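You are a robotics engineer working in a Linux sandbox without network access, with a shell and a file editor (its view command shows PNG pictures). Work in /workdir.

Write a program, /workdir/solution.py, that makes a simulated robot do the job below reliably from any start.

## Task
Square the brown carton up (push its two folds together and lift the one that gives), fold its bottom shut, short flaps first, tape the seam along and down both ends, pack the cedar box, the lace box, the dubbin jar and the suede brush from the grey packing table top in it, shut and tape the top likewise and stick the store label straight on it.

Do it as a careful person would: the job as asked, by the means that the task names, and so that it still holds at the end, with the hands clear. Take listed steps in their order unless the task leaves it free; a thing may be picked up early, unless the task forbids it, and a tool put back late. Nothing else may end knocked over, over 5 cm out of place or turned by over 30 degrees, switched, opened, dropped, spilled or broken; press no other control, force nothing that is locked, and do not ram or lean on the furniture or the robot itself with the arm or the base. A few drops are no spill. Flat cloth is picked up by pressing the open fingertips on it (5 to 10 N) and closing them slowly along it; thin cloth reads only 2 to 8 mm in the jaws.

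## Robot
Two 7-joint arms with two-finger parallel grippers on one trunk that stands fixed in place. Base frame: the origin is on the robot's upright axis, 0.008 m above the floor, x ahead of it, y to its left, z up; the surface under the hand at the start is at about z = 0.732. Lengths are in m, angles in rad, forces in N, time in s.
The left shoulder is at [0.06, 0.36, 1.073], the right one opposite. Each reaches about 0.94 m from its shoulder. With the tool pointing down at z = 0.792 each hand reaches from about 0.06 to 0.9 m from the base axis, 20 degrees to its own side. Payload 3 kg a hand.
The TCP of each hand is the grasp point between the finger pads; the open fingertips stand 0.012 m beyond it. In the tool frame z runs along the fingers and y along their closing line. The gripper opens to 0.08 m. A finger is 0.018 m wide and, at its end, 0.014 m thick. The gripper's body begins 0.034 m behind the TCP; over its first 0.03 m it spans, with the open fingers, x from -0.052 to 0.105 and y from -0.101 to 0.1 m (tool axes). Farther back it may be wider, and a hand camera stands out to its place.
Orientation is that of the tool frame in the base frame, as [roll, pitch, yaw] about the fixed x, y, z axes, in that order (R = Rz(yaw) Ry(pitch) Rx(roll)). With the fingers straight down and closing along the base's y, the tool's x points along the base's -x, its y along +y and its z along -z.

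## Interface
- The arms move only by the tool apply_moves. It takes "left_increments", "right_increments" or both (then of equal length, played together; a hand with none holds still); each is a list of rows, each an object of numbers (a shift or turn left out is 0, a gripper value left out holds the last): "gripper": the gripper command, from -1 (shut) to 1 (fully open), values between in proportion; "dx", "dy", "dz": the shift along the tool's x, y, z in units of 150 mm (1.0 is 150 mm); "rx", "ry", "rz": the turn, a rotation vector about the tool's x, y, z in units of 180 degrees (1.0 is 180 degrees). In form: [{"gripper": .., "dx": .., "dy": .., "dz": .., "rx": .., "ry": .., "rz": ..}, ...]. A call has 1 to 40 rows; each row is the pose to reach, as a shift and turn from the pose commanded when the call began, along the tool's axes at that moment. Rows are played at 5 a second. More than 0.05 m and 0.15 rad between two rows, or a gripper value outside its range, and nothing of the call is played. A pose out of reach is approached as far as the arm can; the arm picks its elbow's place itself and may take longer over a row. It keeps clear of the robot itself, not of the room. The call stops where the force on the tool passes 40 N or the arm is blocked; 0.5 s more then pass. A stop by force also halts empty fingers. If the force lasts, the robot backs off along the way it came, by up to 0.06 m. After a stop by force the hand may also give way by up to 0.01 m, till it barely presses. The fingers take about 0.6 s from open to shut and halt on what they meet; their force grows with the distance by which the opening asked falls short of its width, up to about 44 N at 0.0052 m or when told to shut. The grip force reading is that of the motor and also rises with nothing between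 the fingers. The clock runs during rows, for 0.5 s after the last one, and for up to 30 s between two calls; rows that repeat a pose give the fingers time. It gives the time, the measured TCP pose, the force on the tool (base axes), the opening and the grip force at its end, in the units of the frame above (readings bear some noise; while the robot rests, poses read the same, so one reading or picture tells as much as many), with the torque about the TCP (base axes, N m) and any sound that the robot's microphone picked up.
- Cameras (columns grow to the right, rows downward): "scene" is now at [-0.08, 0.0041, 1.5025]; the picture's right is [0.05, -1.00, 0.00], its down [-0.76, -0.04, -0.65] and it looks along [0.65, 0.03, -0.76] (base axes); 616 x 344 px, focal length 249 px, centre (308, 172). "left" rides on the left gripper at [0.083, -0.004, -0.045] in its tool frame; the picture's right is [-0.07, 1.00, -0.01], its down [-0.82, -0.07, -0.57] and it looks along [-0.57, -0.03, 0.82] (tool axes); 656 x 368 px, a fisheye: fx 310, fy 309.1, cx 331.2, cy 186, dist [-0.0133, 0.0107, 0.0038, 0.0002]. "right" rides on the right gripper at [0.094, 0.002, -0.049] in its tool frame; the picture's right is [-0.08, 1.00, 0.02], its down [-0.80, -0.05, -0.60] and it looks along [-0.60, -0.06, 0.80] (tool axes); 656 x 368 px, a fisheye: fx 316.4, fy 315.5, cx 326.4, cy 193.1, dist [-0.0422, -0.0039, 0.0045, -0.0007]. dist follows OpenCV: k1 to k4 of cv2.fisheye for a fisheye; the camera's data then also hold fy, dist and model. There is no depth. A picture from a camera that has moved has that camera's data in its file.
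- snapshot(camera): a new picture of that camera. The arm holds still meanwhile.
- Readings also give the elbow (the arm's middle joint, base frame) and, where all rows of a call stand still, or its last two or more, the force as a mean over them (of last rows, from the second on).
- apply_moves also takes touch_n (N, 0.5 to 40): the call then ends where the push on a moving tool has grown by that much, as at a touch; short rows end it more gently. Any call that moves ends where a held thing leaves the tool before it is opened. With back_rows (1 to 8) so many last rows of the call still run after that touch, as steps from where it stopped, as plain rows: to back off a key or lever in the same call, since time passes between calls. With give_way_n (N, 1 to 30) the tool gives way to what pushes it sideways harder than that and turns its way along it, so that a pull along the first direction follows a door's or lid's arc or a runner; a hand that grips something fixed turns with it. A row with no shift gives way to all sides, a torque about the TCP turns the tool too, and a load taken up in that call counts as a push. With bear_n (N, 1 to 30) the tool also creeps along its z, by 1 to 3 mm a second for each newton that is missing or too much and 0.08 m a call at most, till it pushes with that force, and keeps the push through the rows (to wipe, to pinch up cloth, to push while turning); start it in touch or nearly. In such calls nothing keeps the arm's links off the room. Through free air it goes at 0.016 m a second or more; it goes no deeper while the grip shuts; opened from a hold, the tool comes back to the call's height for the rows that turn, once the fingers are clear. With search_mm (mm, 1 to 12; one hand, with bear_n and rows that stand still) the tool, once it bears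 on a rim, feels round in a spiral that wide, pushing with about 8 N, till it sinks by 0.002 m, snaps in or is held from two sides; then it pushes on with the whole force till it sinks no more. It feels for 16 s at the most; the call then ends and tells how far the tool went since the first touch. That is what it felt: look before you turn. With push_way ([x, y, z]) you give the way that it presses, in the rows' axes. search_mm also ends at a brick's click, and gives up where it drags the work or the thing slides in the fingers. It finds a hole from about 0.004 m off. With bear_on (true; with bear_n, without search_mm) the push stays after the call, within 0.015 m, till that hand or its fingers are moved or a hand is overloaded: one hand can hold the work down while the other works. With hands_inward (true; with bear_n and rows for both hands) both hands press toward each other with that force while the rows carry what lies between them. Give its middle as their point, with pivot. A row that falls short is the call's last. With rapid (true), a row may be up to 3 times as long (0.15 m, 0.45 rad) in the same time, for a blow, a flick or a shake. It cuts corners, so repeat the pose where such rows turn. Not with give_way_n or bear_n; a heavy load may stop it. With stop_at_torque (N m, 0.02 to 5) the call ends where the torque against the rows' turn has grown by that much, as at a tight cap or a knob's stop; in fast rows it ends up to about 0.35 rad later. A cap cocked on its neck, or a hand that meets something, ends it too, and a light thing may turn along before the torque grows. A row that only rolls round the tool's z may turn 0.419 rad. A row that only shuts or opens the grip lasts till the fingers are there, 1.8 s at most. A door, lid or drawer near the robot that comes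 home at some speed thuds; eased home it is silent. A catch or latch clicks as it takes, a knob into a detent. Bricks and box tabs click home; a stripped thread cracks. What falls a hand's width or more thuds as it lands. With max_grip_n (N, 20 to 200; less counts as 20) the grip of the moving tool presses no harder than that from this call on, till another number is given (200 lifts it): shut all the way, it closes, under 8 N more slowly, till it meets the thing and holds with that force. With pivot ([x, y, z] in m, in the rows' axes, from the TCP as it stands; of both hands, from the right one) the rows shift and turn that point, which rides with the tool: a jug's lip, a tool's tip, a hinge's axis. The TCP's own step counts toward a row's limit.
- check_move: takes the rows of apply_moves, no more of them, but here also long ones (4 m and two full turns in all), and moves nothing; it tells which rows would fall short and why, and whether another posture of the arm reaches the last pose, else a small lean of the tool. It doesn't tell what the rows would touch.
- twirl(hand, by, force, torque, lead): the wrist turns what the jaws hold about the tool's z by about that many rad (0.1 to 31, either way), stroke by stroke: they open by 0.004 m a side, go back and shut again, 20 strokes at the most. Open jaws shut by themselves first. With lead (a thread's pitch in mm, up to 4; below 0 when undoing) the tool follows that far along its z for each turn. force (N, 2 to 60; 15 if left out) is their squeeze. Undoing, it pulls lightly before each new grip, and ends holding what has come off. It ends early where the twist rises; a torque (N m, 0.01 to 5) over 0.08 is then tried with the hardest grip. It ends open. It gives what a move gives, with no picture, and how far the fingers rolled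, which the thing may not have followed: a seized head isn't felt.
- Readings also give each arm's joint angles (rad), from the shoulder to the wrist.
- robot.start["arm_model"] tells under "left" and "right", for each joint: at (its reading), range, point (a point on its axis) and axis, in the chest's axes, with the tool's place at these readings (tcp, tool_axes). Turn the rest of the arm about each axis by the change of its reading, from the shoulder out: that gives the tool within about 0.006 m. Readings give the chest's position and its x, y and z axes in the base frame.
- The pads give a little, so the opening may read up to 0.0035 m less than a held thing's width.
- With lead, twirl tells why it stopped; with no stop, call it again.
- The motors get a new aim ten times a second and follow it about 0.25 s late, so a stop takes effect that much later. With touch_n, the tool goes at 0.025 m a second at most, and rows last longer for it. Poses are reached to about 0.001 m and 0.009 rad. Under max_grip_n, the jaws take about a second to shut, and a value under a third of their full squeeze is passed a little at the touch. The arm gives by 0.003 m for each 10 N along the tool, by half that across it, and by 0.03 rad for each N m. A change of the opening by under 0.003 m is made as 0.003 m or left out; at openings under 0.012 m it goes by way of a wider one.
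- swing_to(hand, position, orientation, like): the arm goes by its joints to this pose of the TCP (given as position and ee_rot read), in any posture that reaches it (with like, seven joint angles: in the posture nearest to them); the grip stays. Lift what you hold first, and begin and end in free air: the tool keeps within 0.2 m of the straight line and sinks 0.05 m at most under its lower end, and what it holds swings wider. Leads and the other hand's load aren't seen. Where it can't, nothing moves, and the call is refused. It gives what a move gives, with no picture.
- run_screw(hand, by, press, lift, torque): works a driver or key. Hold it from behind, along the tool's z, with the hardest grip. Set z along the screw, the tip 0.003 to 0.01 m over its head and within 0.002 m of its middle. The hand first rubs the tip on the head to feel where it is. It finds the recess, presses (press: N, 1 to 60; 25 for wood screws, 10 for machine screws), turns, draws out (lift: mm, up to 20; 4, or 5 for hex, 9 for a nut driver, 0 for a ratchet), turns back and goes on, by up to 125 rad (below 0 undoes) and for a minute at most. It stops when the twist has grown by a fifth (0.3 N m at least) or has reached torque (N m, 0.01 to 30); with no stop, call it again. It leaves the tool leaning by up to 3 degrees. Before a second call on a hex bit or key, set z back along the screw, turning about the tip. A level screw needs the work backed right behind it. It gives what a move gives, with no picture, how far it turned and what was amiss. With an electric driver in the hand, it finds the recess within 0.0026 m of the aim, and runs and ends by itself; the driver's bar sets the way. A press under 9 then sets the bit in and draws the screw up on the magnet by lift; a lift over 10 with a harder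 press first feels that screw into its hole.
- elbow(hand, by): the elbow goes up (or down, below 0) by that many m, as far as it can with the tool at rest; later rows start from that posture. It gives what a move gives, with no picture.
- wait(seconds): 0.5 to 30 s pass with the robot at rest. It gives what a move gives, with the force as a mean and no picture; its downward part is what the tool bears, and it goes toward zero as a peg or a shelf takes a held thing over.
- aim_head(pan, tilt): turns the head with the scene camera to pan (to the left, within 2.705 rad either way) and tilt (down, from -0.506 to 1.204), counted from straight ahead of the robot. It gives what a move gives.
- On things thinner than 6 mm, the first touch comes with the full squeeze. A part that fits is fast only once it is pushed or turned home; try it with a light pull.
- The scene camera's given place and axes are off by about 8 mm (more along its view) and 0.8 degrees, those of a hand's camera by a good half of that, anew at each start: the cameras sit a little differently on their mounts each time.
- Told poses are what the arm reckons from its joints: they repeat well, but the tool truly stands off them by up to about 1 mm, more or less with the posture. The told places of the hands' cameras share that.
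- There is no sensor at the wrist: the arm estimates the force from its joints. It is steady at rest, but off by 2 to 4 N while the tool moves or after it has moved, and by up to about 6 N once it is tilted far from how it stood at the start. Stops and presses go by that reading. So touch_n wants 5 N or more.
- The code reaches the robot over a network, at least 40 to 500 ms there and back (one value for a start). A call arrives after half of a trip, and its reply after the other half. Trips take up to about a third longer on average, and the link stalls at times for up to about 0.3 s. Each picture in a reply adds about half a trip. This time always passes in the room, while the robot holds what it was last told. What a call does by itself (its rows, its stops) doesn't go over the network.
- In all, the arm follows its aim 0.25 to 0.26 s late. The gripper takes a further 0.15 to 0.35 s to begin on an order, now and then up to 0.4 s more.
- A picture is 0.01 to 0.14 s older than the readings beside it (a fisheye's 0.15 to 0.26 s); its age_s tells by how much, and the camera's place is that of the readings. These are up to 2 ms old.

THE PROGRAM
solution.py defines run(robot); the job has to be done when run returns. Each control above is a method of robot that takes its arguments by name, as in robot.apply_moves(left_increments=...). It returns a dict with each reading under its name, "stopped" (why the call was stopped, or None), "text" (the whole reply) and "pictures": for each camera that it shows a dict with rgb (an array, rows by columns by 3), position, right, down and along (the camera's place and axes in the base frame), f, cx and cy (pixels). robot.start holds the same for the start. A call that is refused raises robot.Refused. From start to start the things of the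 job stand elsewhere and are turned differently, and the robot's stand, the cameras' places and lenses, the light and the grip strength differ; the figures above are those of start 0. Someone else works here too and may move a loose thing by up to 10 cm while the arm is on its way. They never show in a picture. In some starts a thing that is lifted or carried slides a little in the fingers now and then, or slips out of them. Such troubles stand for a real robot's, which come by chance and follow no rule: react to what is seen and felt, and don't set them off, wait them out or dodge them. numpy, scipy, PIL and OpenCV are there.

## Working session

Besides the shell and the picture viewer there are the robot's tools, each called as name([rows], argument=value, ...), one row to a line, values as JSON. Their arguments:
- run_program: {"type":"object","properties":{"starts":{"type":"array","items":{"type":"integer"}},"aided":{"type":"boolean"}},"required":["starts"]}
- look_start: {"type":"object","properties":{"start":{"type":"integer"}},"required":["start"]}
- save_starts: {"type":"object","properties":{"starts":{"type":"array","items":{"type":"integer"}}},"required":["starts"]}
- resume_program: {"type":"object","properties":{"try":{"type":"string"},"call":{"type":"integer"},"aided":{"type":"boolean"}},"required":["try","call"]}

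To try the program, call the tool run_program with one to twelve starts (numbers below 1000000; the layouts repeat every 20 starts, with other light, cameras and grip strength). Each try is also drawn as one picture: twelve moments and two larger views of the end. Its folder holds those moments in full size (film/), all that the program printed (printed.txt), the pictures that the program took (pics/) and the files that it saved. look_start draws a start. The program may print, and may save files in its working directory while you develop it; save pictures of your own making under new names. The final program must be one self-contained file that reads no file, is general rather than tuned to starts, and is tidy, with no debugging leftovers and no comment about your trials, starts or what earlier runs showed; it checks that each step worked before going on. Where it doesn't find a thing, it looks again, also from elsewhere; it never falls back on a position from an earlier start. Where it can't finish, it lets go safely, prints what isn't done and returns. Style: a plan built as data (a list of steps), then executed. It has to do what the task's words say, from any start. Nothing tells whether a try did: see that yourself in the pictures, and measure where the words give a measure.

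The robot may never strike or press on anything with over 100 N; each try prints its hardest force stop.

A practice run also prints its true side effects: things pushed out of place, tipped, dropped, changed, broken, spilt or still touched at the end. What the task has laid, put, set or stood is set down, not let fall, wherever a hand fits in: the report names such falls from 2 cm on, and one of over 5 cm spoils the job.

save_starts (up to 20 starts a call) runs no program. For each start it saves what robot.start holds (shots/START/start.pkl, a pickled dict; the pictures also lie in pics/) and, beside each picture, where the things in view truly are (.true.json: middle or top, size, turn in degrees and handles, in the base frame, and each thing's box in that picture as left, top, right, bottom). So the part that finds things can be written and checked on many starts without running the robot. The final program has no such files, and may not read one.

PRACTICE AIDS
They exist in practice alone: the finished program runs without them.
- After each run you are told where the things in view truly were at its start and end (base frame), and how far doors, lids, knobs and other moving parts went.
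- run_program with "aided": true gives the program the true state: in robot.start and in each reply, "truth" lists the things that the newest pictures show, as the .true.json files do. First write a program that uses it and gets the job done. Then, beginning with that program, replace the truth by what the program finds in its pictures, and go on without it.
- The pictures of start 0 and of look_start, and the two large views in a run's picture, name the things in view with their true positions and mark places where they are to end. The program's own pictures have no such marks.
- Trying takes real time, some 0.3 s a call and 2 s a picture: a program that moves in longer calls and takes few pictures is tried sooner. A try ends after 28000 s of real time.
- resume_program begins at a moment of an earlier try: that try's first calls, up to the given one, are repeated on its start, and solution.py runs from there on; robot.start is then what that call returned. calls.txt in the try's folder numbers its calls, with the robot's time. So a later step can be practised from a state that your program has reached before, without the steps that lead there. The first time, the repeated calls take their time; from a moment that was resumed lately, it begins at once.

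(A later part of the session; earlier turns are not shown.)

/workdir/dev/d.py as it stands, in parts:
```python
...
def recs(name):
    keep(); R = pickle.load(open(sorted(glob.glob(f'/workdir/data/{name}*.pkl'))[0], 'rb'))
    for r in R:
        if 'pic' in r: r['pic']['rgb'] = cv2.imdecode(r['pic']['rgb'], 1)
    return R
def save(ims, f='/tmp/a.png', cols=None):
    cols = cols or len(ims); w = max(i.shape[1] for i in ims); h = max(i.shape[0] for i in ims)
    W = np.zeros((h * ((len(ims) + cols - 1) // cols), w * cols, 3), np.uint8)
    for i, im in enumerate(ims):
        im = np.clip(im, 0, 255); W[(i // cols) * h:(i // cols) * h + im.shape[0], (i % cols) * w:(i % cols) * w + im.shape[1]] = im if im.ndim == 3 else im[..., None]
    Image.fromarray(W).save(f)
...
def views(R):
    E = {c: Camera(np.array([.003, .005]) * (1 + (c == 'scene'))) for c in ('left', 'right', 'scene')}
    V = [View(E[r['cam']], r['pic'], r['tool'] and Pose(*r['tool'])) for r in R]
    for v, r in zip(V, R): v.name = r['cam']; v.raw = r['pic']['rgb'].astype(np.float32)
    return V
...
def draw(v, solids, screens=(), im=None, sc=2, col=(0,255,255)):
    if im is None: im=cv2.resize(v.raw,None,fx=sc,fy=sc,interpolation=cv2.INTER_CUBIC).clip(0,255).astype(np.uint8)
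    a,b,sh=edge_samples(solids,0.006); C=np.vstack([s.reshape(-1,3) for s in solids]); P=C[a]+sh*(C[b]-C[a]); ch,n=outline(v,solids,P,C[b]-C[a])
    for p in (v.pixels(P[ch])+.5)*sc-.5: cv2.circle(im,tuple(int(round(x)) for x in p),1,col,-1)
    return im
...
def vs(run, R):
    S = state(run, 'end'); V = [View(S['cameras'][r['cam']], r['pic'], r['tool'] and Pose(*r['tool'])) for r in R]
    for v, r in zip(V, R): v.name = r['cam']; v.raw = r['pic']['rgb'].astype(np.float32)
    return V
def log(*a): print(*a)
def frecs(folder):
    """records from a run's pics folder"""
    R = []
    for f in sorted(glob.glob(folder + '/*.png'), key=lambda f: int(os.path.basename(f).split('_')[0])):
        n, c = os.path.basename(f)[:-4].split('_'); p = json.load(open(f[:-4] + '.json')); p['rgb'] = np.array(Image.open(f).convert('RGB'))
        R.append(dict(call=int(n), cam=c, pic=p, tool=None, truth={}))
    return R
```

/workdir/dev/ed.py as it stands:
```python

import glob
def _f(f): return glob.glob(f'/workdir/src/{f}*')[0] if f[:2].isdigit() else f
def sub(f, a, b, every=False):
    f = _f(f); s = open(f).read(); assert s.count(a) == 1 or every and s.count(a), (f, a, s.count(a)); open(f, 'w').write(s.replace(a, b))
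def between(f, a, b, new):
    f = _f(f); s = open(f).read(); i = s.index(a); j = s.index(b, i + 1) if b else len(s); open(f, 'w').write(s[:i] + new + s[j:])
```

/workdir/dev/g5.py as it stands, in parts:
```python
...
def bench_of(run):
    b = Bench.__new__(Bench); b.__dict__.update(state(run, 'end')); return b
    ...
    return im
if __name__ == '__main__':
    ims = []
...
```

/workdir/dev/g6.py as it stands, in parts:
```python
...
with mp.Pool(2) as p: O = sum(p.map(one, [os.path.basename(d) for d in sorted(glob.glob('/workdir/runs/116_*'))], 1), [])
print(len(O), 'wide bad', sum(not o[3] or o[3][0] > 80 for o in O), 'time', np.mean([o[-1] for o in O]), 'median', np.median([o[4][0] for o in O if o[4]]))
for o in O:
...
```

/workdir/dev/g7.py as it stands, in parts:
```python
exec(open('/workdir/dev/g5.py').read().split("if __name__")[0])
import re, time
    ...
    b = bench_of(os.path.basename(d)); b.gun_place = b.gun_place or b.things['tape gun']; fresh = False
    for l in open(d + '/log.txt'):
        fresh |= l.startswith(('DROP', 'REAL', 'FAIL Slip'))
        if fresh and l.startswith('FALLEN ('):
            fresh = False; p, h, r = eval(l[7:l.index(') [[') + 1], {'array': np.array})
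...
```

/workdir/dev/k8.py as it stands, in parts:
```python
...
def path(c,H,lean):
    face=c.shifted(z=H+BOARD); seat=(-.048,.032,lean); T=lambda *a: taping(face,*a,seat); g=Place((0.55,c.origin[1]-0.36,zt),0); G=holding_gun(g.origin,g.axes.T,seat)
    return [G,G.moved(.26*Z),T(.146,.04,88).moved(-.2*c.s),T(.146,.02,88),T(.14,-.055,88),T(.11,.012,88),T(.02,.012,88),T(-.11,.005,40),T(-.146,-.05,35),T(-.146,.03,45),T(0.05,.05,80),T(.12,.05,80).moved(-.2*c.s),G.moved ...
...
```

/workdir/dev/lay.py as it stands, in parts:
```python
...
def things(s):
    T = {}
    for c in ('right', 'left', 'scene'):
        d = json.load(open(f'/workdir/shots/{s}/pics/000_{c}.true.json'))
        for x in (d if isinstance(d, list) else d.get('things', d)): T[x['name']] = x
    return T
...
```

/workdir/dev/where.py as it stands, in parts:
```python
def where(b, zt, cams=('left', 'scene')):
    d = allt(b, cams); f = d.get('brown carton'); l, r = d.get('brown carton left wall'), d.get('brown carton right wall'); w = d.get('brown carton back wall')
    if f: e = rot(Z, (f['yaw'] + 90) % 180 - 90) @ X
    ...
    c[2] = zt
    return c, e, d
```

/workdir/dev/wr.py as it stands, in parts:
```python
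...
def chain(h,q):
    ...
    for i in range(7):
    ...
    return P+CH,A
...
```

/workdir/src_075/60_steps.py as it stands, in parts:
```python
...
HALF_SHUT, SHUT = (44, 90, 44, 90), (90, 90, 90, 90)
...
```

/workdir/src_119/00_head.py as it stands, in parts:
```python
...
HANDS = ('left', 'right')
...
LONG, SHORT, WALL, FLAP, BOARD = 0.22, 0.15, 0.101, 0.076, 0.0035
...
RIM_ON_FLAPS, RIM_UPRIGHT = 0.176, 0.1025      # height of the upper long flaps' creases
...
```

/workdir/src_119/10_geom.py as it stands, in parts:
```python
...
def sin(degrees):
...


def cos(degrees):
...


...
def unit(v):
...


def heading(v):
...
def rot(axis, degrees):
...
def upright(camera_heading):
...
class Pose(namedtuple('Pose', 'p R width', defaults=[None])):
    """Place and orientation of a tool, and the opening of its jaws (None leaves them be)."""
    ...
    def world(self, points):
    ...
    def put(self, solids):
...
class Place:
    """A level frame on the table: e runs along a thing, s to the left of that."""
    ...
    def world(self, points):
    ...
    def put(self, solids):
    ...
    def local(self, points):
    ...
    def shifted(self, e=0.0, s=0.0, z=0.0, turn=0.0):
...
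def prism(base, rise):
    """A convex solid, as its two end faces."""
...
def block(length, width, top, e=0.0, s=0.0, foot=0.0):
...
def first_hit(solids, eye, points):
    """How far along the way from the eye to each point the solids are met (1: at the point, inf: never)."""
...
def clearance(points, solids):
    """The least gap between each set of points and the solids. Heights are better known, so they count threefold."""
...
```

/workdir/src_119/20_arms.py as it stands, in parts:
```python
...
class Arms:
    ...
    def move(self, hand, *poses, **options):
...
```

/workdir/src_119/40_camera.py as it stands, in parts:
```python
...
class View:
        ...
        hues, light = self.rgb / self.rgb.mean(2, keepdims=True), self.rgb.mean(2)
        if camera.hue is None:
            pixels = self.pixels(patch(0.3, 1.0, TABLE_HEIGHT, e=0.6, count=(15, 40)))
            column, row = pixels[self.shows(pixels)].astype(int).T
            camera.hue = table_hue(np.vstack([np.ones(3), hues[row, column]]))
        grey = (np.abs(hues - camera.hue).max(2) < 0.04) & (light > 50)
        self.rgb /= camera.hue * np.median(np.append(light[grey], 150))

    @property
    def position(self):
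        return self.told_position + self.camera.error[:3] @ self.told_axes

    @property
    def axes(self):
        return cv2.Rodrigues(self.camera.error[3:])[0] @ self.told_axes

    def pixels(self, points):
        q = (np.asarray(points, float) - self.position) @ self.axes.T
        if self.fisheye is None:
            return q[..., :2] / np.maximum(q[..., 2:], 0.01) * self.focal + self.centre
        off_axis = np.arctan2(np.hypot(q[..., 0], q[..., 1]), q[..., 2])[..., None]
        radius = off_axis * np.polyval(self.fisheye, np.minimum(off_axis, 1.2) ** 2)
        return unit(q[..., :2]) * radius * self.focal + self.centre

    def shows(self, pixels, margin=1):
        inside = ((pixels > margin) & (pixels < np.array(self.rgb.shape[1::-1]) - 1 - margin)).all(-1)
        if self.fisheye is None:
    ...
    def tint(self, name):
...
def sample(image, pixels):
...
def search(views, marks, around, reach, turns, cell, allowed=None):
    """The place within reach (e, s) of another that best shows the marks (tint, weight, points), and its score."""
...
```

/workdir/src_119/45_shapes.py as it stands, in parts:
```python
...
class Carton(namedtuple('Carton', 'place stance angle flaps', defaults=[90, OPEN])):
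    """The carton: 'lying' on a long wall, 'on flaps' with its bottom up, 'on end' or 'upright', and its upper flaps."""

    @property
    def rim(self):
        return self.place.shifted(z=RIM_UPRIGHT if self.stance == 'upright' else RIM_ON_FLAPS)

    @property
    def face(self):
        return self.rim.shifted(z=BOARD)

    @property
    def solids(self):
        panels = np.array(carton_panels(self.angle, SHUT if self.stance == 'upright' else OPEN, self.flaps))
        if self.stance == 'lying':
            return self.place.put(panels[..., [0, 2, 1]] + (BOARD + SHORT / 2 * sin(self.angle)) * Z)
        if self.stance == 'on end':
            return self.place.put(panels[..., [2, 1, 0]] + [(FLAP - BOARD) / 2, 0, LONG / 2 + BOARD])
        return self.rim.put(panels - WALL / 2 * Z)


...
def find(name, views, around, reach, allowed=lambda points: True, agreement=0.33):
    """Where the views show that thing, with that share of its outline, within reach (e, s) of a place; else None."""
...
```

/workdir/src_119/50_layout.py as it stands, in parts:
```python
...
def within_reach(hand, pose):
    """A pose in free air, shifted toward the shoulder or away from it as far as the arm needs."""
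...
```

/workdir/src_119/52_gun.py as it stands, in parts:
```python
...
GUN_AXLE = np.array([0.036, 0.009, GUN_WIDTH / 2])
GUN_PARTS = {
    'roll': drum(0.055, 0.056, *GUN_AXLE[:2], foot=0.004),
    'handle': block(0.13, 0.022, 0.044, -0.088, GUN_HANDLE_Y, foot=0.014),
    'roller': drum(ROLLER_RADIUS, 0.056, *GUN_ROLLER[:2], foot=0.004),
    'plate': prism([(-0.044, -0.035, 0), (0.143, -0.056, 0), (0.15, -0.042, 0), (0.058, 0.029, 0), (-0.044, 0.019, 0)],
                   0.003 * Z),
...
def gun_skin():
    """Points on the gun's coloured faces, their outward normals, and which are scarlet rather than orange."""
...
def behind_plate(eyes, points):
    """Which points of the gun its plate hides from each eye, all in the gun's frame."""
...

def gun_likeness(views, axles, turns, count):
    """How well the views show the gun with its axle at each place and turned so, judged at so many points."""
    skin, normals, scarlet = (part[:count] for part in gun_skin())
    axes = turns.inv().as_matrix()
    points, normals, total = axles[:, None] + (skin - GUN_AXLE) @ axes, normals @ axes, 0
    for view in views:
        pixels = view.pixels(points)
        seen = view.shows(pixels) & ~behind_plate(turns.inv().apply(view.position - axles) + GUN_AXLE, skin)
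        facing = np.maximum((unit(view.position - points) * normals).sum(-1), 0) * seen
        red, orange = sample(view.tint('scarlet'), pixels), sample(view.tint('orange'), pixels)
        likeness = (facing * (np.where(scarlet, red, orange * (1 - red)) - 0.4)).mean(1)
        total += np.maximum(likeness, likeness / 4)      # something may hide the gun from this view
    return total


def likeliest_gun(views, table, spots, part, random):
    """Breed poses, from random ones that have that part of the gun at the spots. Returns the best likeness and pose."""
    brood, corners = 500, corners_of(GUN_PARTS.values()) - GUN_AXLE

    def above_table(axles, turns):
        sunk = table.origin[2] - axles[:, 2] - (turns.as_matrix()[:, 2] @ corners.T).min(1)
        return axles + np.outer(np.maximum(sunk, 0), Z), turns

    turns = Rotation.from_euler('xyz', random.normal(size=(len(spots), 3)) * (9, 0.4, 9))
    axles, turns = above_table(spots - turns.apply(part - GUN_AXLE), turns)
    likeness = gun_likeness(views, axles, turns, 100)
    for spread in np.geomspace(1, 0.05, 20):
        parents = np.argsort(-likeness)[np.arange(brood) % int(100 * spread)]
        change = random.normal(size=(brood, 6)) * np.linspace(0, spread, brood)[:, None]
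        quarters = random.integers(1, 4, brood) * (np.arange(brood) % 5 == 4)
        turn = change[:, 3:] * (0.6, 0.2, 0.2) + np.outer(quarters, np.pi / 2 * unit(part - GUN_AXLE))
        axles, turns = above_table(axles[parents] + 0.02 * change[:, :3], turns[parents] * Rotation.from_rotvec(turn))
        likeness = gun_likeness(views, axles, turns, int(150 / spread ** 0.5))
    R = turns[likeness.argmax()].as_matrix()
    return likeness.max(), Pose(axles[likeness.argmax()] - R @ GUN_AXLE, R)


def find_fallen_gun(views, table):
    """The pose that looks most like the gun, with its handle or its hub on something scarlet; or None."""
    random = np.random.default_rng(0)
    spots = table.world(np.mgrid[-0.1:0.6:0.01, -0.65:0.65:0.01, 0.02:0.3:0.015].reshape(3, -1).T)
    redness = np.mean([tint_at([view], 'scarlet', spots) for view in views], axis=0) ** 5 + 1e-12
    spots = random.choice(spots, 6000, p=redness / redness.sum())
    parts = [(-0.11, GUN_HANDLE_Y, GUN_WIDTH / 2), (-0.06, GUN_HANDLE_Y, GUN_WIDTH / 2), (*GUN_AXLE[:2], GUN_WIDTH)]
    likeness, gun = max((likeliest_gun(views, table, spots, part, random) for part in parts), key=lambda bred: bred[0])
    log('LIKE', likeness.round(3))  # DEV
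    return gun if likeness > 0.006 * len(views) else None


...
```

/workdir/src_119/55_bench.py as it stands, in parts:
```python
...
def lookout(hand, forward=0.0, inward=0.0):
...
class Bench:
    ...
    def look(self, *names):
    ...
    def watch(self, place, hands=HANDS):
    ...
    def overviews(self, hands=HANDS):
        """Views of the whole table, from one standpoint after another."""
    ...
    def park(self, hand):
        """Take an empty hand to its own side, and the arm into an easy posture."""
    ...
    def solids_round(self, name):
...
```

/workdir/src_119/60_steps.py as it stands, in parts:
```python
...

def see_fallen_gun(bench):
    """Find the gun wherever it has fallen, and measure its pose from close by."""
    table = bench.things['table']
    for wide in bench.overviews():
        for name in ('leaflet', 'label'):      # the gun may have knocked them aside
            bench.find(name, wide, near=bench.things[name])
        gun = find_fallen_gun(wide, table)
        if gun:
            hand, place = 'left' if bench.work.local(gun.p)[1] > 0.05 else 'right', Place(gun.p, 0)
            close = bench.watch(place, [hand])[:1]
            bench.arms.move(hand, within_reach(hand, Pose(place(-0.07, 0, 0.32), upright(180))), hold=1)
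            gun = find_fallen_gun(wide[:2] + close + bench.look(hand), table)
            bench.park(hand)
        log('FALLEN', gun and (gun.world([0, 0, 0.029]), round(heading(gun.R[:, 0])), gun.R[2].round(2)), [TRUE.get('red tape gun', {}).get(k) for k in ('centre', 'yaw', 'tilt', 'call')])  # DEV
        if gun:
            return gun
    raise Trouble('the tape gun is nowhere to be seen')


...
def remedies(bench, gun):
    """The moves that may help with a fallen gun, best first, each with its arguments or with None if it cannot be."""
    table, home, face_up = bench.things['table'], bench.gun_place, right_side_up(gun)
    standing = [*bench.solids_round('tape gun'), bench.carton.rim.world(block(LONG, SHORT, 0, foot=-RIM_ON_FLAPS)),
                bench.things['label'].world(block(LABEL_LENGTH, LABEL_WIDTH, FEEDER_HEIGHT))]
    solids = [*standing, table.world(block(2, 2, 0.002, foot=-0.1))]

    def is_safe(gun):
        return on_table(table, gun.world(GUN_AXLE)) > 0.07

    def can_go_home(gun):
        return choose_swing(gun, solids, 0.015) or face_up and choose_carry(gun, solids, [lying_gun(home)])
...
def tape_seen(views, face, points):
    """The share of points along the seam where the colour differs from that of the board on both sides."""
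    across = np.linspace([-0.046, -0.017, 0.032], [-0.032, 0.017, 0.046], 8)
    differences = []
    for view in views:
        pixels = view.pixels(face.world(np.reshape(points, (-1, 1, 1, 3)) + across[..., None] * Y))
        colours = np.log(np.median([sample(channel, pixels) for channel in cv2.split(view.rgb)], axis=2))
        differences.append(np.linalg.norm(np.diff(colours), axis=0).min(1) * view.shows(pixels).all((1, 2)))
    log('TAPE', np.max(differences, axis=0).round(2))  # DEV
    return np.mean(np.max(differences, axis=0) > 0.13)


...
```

```bash
cd /workdir && cat > /tmp/e.py <<'EOF'
exec(open('dev/ed.py').read())
sub('45', '''    @property
    def solids(self):
        panels =''', '''    @property
    def bulk(self):
        """The standing carton as one solid, roofed by its long flaps."""
        height, fold = self.place.local(self.rim.origin)[2], np.clip(np.mean(self.flaps[::2]), 1, 89)
        half = [(SHORT / 2, 0), (SHORT / 2, height), (SHORT / 2 - FLAP * sin(fold), height + FLAP * cos(fold))]
        gable = [(-LONG / 2, side * s, up) for side in (1, -1) for s, up in half[::side]]
        return self.place.world(prism(gable, LONG * X))

    @property
    def solids(self):
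        panels =''')
sub('52', '''def gun_likeness(views, axles, turns, count):
    """How well the views show the gun with its axle at each place and turned so, judged at so many points."""''',
'''def gun_likeness(views, screen, axles, turns, count):
    """How well the views show the gun, past a screen, with its axle at each place and turned so, at so many points."""''')
sub('52', '''    for view in views:
        pixels = view.pixels(points)
        seen = view.shows(pixels) & ~behind_plate(turns.inv().apply(view.position - axles) + GUN_AXLE, skin)
''', '''    for view in views:
        pixels = view.pixels(points)
        seen = view.shows(pixels) & ~behind_plate(turns.inv().apply(view.position - axles) + GUN_AXLE, skin)
        seen &= first_hit([screen], view.position, points) > 1
''')
sub('52', '''      # something may hide the gun from this view
    return total
''', '''      # something else may hide the gun from this view
    return total - np.mean(clearance(points[:, :, None], [screen]) < -0.008, axis=1)
''')
sub('52', 'def likeliest_gun(views, table, spots, part, random):', 'def likeliest_gun(likeness_of, table, spots, part, random):')
sub('52', 'likeness = gun_likeness(views, axles, turns, 100)', 'likeness = likeness_of(axles, turns, 100)')
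sub('52', 'likeness = gun_likeness(views, axles, turns, int(', 'likeness = likeness_of(axles, turns, int(')
sub('52', 'def find_fallen_gun(views, table):', 'def find_fallen_gun(views, table, carton):')
sub('52', '''    random = np.random.default_rng(0)
    spots = table''', '''    random, likeness_of = np.random.default_rng(0), functools.partial(gun_likeness, views, carton.bulk)
    spots = table''')
sub('52', '''    likeness, gun = max((likeliest_gun(views, table, spots, part, random) for part in parts), key=lambda bred: bred[0])''',
'''    broods = [likeliest_gun(likeness_of, table, spots, part, random) for part in parts]
    likeness, gun = max(broods, key=lambda brood: brood[0])''')
between('60', 'def see_fallen_gun(bench):', "        log('FALLEN'", '''def see_fallen_gun(bench):
    """Find the gun wherever it has fallen, and measure its pose from close by."""
    table, carton = bench.things['table'], bench.carton
    behind_carton = (bench.watch(carton.place.shifted(e)) for e in (0.18, 0.26))
    for wide in itertools.chain(bench.overviews(), behind_carton):
        for name in ('leaflet', 'label'):      # the gun may have knocked them aside
            bench.find(name, wide, near=bench.things[name])
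        gun = find_fallen_gun(wide, table, carton)
        if gun:
            place, leftward = Place(gun.p, 0), bench.work.local(gun.p)[1]
            hand, other = HANDS if leftward > 0.05 else HANDS[::-1]
            close = bench.watch(place, HANDS if abs(leftward) < 0.18 else [hand])[:-1]
            bench.arms.move(other, lookout(other))
            bench.arms.move(hand, within_reach(hand, Pose(place(-0.07, 0, 0.32), upright(180))), hold=1)
            gun = find_fallen_gun(wide[:2] + close + bench.look(hand), table, carton)
            bench.park(hand)
''')
sub('60', '''    standing = [*bench.solids_round('tape gun'), bench.carton.rim.world(block(LONG, SHORT, 0, foot=-RIM_ON_FLAPS)),''',
'''    standing = [*bench.solids_round('tape gun'), bench.carton.bulk,''')
EOF
python3 /tmp/e.py; sed -n '/^def see_fallen_gun/,/^def grip_fallen/p' src/60_steps.py | tail -9 | cut -c1-100
cat > /tmp/t.py <<'EOF'
exec(open('/workdir/dev/g5.py').read().split("if __name__")[0])
import time
R={r['call']:r for r in frecs('/workdir/runs/119_start166/pics')}
table=Place((0.4,-0.05,0.736),14); carton=Carton(Place((0.536,0.13,0.736),5),'upright',88,HALF_SHUT)
def V(*c): return views([R[k] for k in c])
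ims=[]
for calls,show in (((472,473,476,480),3),((468,469,470),1),((532,533,534),1),((540,541,542),0)):
    v=V(*calls); t=time.time(); g=find_fallen_gun(v,table,carton); print(calls,time.time()-t,g and (g.p,heading(g.R[:,0]),g.R[2]))
    ims.append(draw(v[show],g.put(list(GUN_PARTS.values())),sc=1) if g else v[show].raw)
save(ims,cols=2)
EOF
python3 /tmp/t.py
```

```text
            gun = find_fallen_gun(wide[:2] + close + bench.look(hand), table, carton)
            bench.park(hand)
        log('FALLEN', gun and (gun.world([0, 0, 0.029]), round(heading(gun.R[:, 0])), gun.R[2].round
        if gun:
            return gun
    raise Trouble('the tape gun is nowhere to be seen')


def grip_fallen_gun(bench, hand, grip, force, widths):
LIKE 0.122
(472, 473, 476, 480) 26.781933069229126 (array([0.7345, 0.0855, 0.7984]), -77.10609387203652, array([ 0.1055,  0.9367, -0.3337]))
LIKE -0.008
(468, 469, 470) 19.562313318252563 None
LIKE 0.027
(532, 533, 534) 18.38176989555359 (array([0.6901, 0.0903, 0.8152]), -64.59718756818684, array([ 0.0392, -0.5024, -0.8637]))
LIKE 0.029
(540, 541, 542) 19.152456521987915 (array([0.6877, 0.0913, 0.8108]), -60.98423821917912, array([ 0.1645, -0.4901, -0.856 ]))
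```

```bash
cd /workdir && cat > /tmp/t.py <<'EOF'
exec(open('/workdir/dev/g5.py').read().split("if __name__")[0])
R={r['call']:r for r in frecs('/workdir/runs/119_start166/pics')}
table=Place((0.4,-0.05,0.736),14); carton=Carton(Place((0.536,0.13,0.736),5),'upright',88,HALF_SHUT)
def V(*c): return views([R[k] for k in (2,3,4,*c)])[3:]
v=V(472,473,476,480,540,541); a=[];b=[]
for x in v:
    c=x.pixels(np.array([0.69,0.08,0.78])); f=lambda im: cv2.resize(cv2.getRectSubPix(np.float32(im),(150,110),tuple(map(float,c))),None,fx=1.45,fy=1.45)
    a.append(f(draw(x,[carton.bulk],sc=1))); b.append(f(255*np.dstack([x.tint('scarlet'),x.tint('orange'),0*x.tint('orange')])))
save(a+b,cols=6)
def pose(p,h,r): return Pose(np.array(p),rot(Z, h) @ rot(Y, -np.degrees(np.arcsin(r[0]))) @ rot(X, np.degrees(np.arctan2(r[1], r[2]))))
for g in (pose([0.7345, 0.0855, 0.7984],-77.1,[ 0.1055,  0.9367, -0.3337]),pose([0.6784, 0.0713, 0.7853], -81.4,[ 0.3714, -0.9172,  0.1441])):
    print([gun_likeness([x],carton.bulk,g.world(GUN_AXLE)[None],Rotation.from_matrix(g.R[None]),2000).round(3) for x in v[:4]], clearance(g.world(gun_skin()[0]),[carton.bulk]))
EOF
python3 /tmp/t.py
```

```text
[array([0.062]), array([-0.011]), array([-0.004]), array([0.07])] 0.01365591637970709
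[array([0.046]), array([-0.004]), array([-0.]), array([0.029])] 0.023528918798461418
```

View /tmp/a.png

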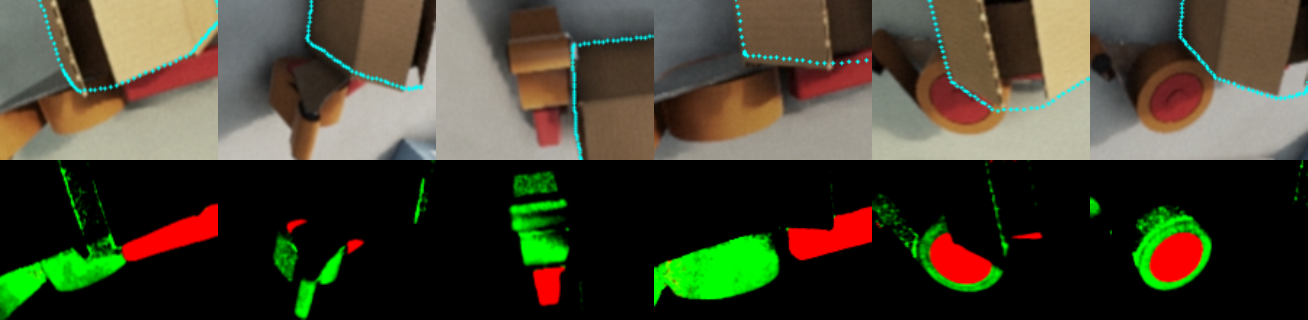

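```bash
cd /workdir && cat > dev/g8.py <<'EOF'
"""benchmark of the fallen-gun finder: g8.py make | g8.py neutral lenient"""
exec(open('/workdir/dev/g5.py').read().split("if __name__")[0])
import re, time, multiprocessing as mp
LK = []
def log(*a): LK.append(a[1])
def cases():
    out = []
    for d in sorted(glob.glob('/workdir/runs/11[78]_*')):
        run = os.path.basename(d); R = recs(run); b = bench_of(run); lines = open(d + '/log.txt').read().splitlines(); last = None
        for i, l in enumerate(lines):
            m = re.match(r'CARTON on flaps \[(.*?)\] (\S+) \S+ \[(.*?)\]', l)
            if m: carton = Carton(Place([*map(float, m.group(1).split()), b.work.origin[2]], float(m.group(2))), 'on flaps', 88, tuple(map(float, m.group(3).split())))
            if l.startswith('FALLEN ('):
                centre, yaw, tilt, call = eval(l[l.index(') [[') + 2:]); tilt = tilt or 0
                c = max(int(re.match(r'  #(\d+)', x).group(1)) for x in lines[i-6:i] if re.search(' L19(58|62) ', x)) + 1
                r = [x for x in R if x['call'] <= c]; near = b.work.local(np.array(centre))[1] > -0.17
                if c - call < 3 and (near or tilt > 20) and (last is None or np.linalg.norm(np.subtract(centre, last)) > 0.06):
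                    last = centre; out.append((run, c, vs(run, r[-6:]), b.things['table'], carton, centre, tilt))
    R = {r['call']: r for r in frecs('/workdir/runs/119_start166/pics')}; table = Place((0.4, -0.05, 0.736), 14); carton = Carton(Place((0.536, 0.13, 0.736), 5), 'upright', 88, HALF_SHUT)
    for calls, centre, tilt in (((472, 473, 474, 476, 477, 480), (0.706, 0.075, 0.789), 85), ((504, 505, 506, 508, 509, 512), (0.706, 0.075, 0.789), 85), ((532, 533, 534, 540, 542, 541), (0.70, 0.11, 0.765), 0)):
        out.append(('119_166', calls[-1], views([R[k] for k in (2, 3, 4, *calls)])[3:], table, carton, centre, tilt))
    return out
C = cases()
def one(i):
    run, c, V, table, carton, centre, tilt = C[i]; res = []
    for v in (V[:3], [V[0], V[1], V[3], V[5]]):
        t = time.time(); g = find_fallen_gun(v, table, carton)
        res.append((round(1000 * np.linalg.norm(g.world([0, 0, 0.029]) - centre)), round(np.degrees(np.arccos(g.R[2, 2])) - tilt), float(LK[-1])) if g else (999, 0, float(LK[-1])))
    return (run[2:3] + run[-3:], c, tilt, *res, round(time.time() - t, 1))
sel = range(len(C))[eval('slice(%s)' % sys.argv[1])]; exec(' '.join(sys.argv[2:]))
with mp.Pool(2) as p: O = p.map(one, sel, 1)
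print(len(O), 'of', len(C), 'wide bad', sum(o[3][0] > 80 for o in O), 'time', np.mean([o[-1] for o in O]), 'median', np.median([o[4][0] for o in O]), 'least', sorted(o[4][2] for o in O)[:4])
for o in O:
    if o[4][0] > 12 or abs(o[4][1]) > 10 or o[3][0] > 80 or '166' in o[0]: print(o)
EOF
cat > /tmp/e.py <<'EOF'
exec(open('dev/ed.py').read())
between('52', "    for view in views:\n        pixels = view.pixels(points)", "    return total - np.mean", '''    for view in views:
        pixels, screened = view.pixels(points), first_hit([screen], view.position, points)
        seen = view.shows(pixels) & ~behind_plate(turns.inv().apply(view.position - axles) + GUN_AXLE, skin)
        facing = np.maximum((unit(view.position - points) * normals).sum(-1), 0) * seen * (screened > 1)
        red, orange, tan = (sample(view.tint(tint), pixels) for tint in ('scarlet', 'orange', 'tan'))
        tape = np.maximum(orange, NEUTRAL * tan * np.isinf(screened)) * (1 - red)      # in the shade, tape looks tan
        likeness = (facing * (np.where(scarlet, red, tape) - 0.4)).mean(1)
        total += np.maximum(likeness, likeness / LENIENT)      # something else may hide the gun from this view
''')
EOF
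python3 /tmp/e.py; export OMP_NUM_THREADS=1 OPENBLAS_NUM_THREADS=1; for v in "NEUTRAL,LENIENT=0.4,1" "NEUTRAL,LENIENT=0.6,1" "NEUTRAL,LENIENT=0.6,4"; do echo $v; timeout 250 python3 dev/g8.py -3,None $v; done
```

```text
NEUTRAL,LENIENT=0.4,1
3 of 66 wide bad 0 time 25.46666666666667 median 15.0 least [0.111, 0.148, 0.151]
('9166', 480, 85, (14, 5, 0.072), (15, 6, 0.148), 25.8)
('9166', 512, 85, (8, 5, 0.077), (9, 5, 0.151), 25.8)
('9166', 541, 0, (29, 151, 0.035), (25, 0, 0.111), 24.8)
NEUTRAL,LENIENT=0.6,1
3 of 66 wide bad 0 time 25.2 median 13.0 least [0.142, 0.171, 0.174]
('9166', 480, 85, (14, 5, 0.091), (13, 5, 0.171), 25.5)
('9166', 512, 85, (7, 5, 0.096), (9, 4, 0.174), 25.5)
('9166', 541, 0, (27, 158, 0.044), (23, 0, 0.142), 24.6)
NEUTRAL,LENIENT=0.6,4
3 of 66 wide bad 0 time 26.633333333333336 median 14.0 least [0.139, 0.147, 0.172]
('9166', 480, 85, (14, 5, 0.091), (14, 5, 0.172), 26.6)
('9166', 512, 85, (8, 5, 0.096), (11, 25, 0.147), 26.5)
('9166', 541, 0, (24, 1, 0.08), (24, 0, 0.139), 26.8)
```

```bash
cd /workdir && wc -l src/* && cat src/52_gun.py
```

```text
    68 src/00_head.py
   188 src/10_geom.py
   176 src/20_arms.py
   202 src/30_poses.py
   201 src/40_camera.py
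   192 src/45_shapes.py
   257 src/50_layout.py
   188 src/52_gun.py
   141 src/55_bench.py
   780 src/60_steps.py
    61 src/70_plan.py
  2454 total
# ---------------------------------------------------------------- the tape gun, however it lies

GUN_AXLE = np.array([0.036, 0.009, GUN_WIDTH / 2])
GUN_PARTS = {
    'roll': drum(0.055, 0.056, *GUN_AXLE[:2], foot=0.004),
    'handle': block(0.13, 0.022, 0.044, -0.088, GUN_HANDLE_Y, foot=0.014),
    'roller': drum(ROLLER_RADIUS, 0.056, *GUN_ROLLER[:2], foot=0.004),
    'plate': prism([(-0.044, -0.035, 0), (0.143, -0.056, 0), (0.15, -0.042, 0), (0.058, 0.029, 0), (-0.044, 0.019, 0)],
                   0.003 * Z),
}


@functools.lru_cache(None)
def gun_skin():
    """Points on the gun's coloured faces, their outward normals, and which are scarlet rather than orange."""
    grid = np.mgrid[-0.155:0.16:0.009, -0.067:0.07:0.009, 0.002:0.06:0.009].reshape(3, -1).T
    skin = []
    for normals, offsets in (planes_of(GUN_PARTS[part]) for part in ('roll', 'handle', 'roller')):
        heights = grid @ normals.T + offsets
        height, outward = heights.max(1, keepdims=True), normals[heights.argmax(1)]
        skin.append(np.hstack([grid - height * outward, outward])[np.abs(height[:, 0] + 0.001) < 0.0045])
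    skin = np.random.default_rng(0).permutation(np.vstack(skin))
    points, normals = np.hsplit(skin[clearance(skin[:, None, :3], [GUN_PARTS['plate']]) > 0.004], 2)
    return points, normals, (points[:, 0] < -0.021) | (np.linalg.norm((points - GUN_AXLE)[:, :2], axis=1) < 0.037)


def behind_plate(eyes, points):
    """Which points of the gun its plate hides from each eye, all in the gun's frame."""
    normals, offsets = planes_of(GUN_PARTS['plate'])
    rim = np.abs(normals[:, 2]) < 0.5
    crossings = points + (eyes[:, None] - points) * points[:, 2:] / (points[:, 2:] + np.abs(eyes[:, None, 2:]))
    return (eyes[:, 2:] < 0) & ((crossings @ normals[rim].T + offsets[rim]).max(-1) < 0)


def gun_likeness(views, screen, axles, turns, count):
    """How well the views show the gun, past a screen, with its axle at each place and turned so, at so many points."""
    skin, normals, scarlet = (part[:count] for part in gun_skin())
    axes = turns.inv().as_matrix()
    points, normals, total = axles[:, None] + (skin - GUN_AXLE) @ axes, normals @ axes, 0
    for view in views:
        pixels, screened = view.pixels(points), first_hit([screen], view.position, points)
        seen = view.shows(pixels) & ~behind_plate(turns.inv().apply(view.position - axles) + GUN_AXLE, skin)
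        facing = np.maximum((unit(view.position - points) * normals).sum(-1), 0) * seen * (screened > 1)
        red, orange, tan = (sample(view.tint(tint), pixels) for tint in ('scarlet', 'orange', 'tan'))
        tape = np.maximum(orange, NEUTRAL * tan * np.isinf(screened)) * (1 - red)      # in the shade, tape looks tan
        likeness = (facing * (np.where(scarlet, red, tape) - 0.4)).mean(1)
        total += np.maximum(likeness, likeness / LENIENT)      # something else may hide the gun from this view
    return total - np.mean(clearance(points[:, :, None], [screen]) < -0.008, axis=1)


def likeliest_gun(likeness_of, table, spots, part, random):
    """Breed poses, from random ones that have that part of the gun at the spots. Returns the best likeness and pose."""
    brood, corners = 500, corners_of(GUN_PARTS.values()) - GUN_AXLE

    def above_table(axles, turns):
        sunk = table.origin[2] - axles[:, 2] - (turns.as_matrix()[:, 2] @ corners.T).min(1)
        return axles + np.outer(np.maximum(sunk, 0), Z), turns

    turns = Rotation.from_euler('xyz', random.normal(size=(len(spots), 3)) * (9, 0.4, 9))
    axles, turns = above_table(spots - turns.apply(part - GUN_AXLE), turns)
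    likeness = likeness_of(axles, turns, 100)
    for spread in np.geomspace(1, 0.05, 20):
        parents = np.argsort(-likeness)[np.arange(brood) % int(100 * spread)]
        change = random.normal(size=(brood, 6)) * np.linspace(0, spread, brood)[:, None]
        quarters = random.integers(1, 4, brood) * (np.arange(brood) % 5 == 4)
        turn = change[:, 3:] * (0.6, 0.2, 0.2) + np.outer(quarters, np.pi / 2 * unit(part - GUN_AXLE))
        axles, turns = above_table(axles[parents] + 0.02 * change[:, :3], turns[parents] * Rotation.from_rotvec(turn))
        likeness = likeness_of(axles, turns, int(150 / spread ** 0.5))
    R = turns[likeness.argmax()].as_matrix()
    return likeness.max(), Pose(axles[likeness.argmax()] - R @ GUN_AXLE, R)


def find_fallen_gun(views, table, carton):
    """The pose that looks most like the gun, with its handle or its hub on something scarlet; or None."""
    random, likeness_of = np.random.default_rng(0), functools.partial(gun_likeness, views, carton.bulk)
    spots = table.world(np.mgrid[-0.1:0.6:0.01, -0.65:0.65:0.01, 0.02:0.3:0.015].reshape(3, -1).T)
    redness = np.mean([tint_at([view], 'scarlet', spots) for view in views], axis=0) ** 5 + 1e-12
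    spots = random.choice(spots, 6000, p=redness / redness.sum())
    parts = [(-0.11, GUN_HANDLE_Y, GUN_WIDTH / 2), (-0.06, GUN_HANDLE_Y, GUN_WIDTH / 2), (*GUN_AXLE[:2], GUN_WIDTH)]
    broods = [likeliest_gun(likeness_of, table, spots, part, random) for part in parts]
    likeness, gun = max(broods, key=lambda brood: brood[0])
    log('LIKE', likeness.round(3))  # DEV
    return gun if likeness > 0.006 * len(views) else None


def on_edge(gun):
    return abs(gun.R[2, 2]) < 0.65


def right_side_up(gun):
    """Whether it lies so or, standing on edge, can be laid so."""
    return gun.R[2, 2] > 0 or on_edge(gun)


def gun_shape(gun):
    return gun.world(wireframe(list(GUN_PARTS.values())))


def lying_gun(place, face_up=True):
    R = rot(Z, place.yaw) @ rot(X, 0 if face_up else 180)
    return Pose(place(z=GUN_WIDTH / 2) - GUN_WIDTH / 2 * R[:, 2], R)


def places_round(place, turns):
    """Places near this one, the nearest first."""
    offsets = itertools.product((-0.06, -0.03, 0, 0.06), (-0.1, -0.05, -0.02, 0, 0.02, 0.05, 0.1, 0.15), [0], turns)
    return [place.shifted(*offset) for offset in sorted(offsets, key=lambda v: np.hypot(*v[:2]) + abs(v[3]) / 900)]


def gun_grips(hand, gun, solids, margin):
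    """Poses in which a hand can lift the gun as it is: across its roll if on edge, or else behind the roll."""
    closing = gun.R[:, 2 if on_edge(gun) else 1]
    level = unit(np.cross(closing, Z))
    solids = solids + gun.put([GUN_PARTS['handle' if on_edge(gun) else 'roll'], GUN_PARTS['roller']])
    for askew, lean, side in itertools.product((0, -12, 12), (0, -15, 15, -32, 32), (1, -1)):
        down = level * sin(lean) + np.cross(closing, level) * cos(lean)
        R = rot(level, askew) @ pointing(down, side * level)
        if on_edge(gun):
            grip = Pose(gun.world(GUN_AXLE) - 0.033 * down, R, JAW_LIMIT)
        else:
            grip = Pose(gun.world([-0.064, GUN_HANDLE_Y, GUN_WIDTH / 2]) - 0.006 * down, R, 0.055)
        if all(arm_ease(hand, grip.moved(-back * R[:, 2]), solids) > margin for back in (0, 0.06)):
            yield grip


def putting_gun(gun, grip, lying):
    """Where that grip puts the gun down to lie so. A gun on edge is tipped past its balance, and sinks from there."""
    turn = lying.R @ gun.R.T
    away = unit(turn @ -Z * [1, 1, 0]) if on_edge(gun) else X
    rim, tilt = lying.world(GUN_AXLE * [1, 1, 0]) + 0.055 * away, rot(np.cross(Z, away), 48 * on_edge(gun))
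    return Pose(rim + tilt @ (lying.p + turn @ (grip.p - gun.p) - rim), tilt @ turn @ grip.R, grip.width)


def choose_carry(gun, solids, goals, hands=('right',)):
    """A hand, its grip, where it puts the gun down to lie at the first goal that it can, and the lift; or None."""
    grips = [(hand, grip) for hand in hands for grip in gun_grips(hand, gun, solids, 0.004)]
    for lying in goals if grips else ():
        for hand, grip in grips:
            put = putting_gun(gun, grip, lying)
            if arm_ease(hand, put, solids) > 0.004:
                load = np.vstack([(gun_shape(gun) - grip.p) @ grip.R, hand_points(0)])
                way = np.linspace(*[np.r_[pose.p, tip_and_twist(hand, pose.R)] for pose in (grip, put)], 14)
                room = np.vstack([Pose(v[:3], orientation(v[3:])).world(load) for v in way])
                clear = next((up for up in np.arange(0.03, 0.3, 0.03) if clearance(room + up * Z, solids) > 0.01), 0.3)
                return hand, grip, put, clear + 0.1 * (clear > 0.03)      # its nose may droop
    return None


def choose_swing(gun, solids, margin):
    """The place of the flat gun's handle end, and the side and lean of a hand that has room to grip it; or None."""
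    place = Place(gun.world([-0.135, GUN_HANDLE_Y, GUN_WIDTH / 2]) + 0.006 * Z, heading(gun.R[:, 0]))
    side, solids = -1 if right_side_up(gun) else 1, solids + gun.put([GUN_PARTS['roll'], GUN_PARTS['plate']])
    return next(((place, side, lean) for lean in (0, -20, 20, -35, 35, 50)
                 if abs(gun.R[2, 1]) < 0.5 and arm_ease('right', at_handle_end(place, side, lean), solids) > margin),
                None)


def laying_gun(place, length):
    """The poses in which the hand lays the hanging gun down at a place, from where its nose touches the table."""
    stages = [(30 - 1.2 * angle, -length * sin(angle), length * cos(angle)) for angle in range(10, 51, 10)]
    return [at_handle_end(place.shifted(s=GUN_HANDLE_Y), -1, *stage)
            for stage in (*stages, (-30, -0.185, 0.12), (-20, -0.135, 0.06), (-20, -0.135, 0.033))]


def roll_tops(gun):
    """Places on the highest part of the roll."""
    eye = gun.world(GUN_AXLE) + 5 * Z
    rays = np.vstack([np.zeros(3), ring(0.038, 0, count=8)]) - 5 * Z
    depths = first_hit(gun.put([GUN_PARTS['roll']]), eye, eye + rays)
    return [Place(eye + depth * ray, heading(gun.R[:, 0]))
            for ray, depth in zip(rays, depths) if depth < depths.min() + 0.002]


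def choose_shove(gun, solids, will_do, gap):
    """A hand, its pose on the gun's roll and a shift that drags the gun to a pose that will do; or None."""
    def shift_will_do(shift):
        rolls_away = on_edge(gun) and abs(unit(shift) @ unit(gun.R[:, 2] * [1, 1, 0])) < 0.96
        return (gap < 0 or not rolls_away) and will_do(gun.moved(shift))

    for hand in ('right', 'left'):
        top = max(roll_tops(gun),
                  key=lambda top: min(arm_ease(hand, dragging(top, dragging_hold(hand, top, solids)), solids), 0.008))
        way = choose_drag(hand, top, gun_shape(gun), solids, shift_will_do, gap)
        if way:
            return hand, dragging(top, way[1]), way[0]
    return None
```

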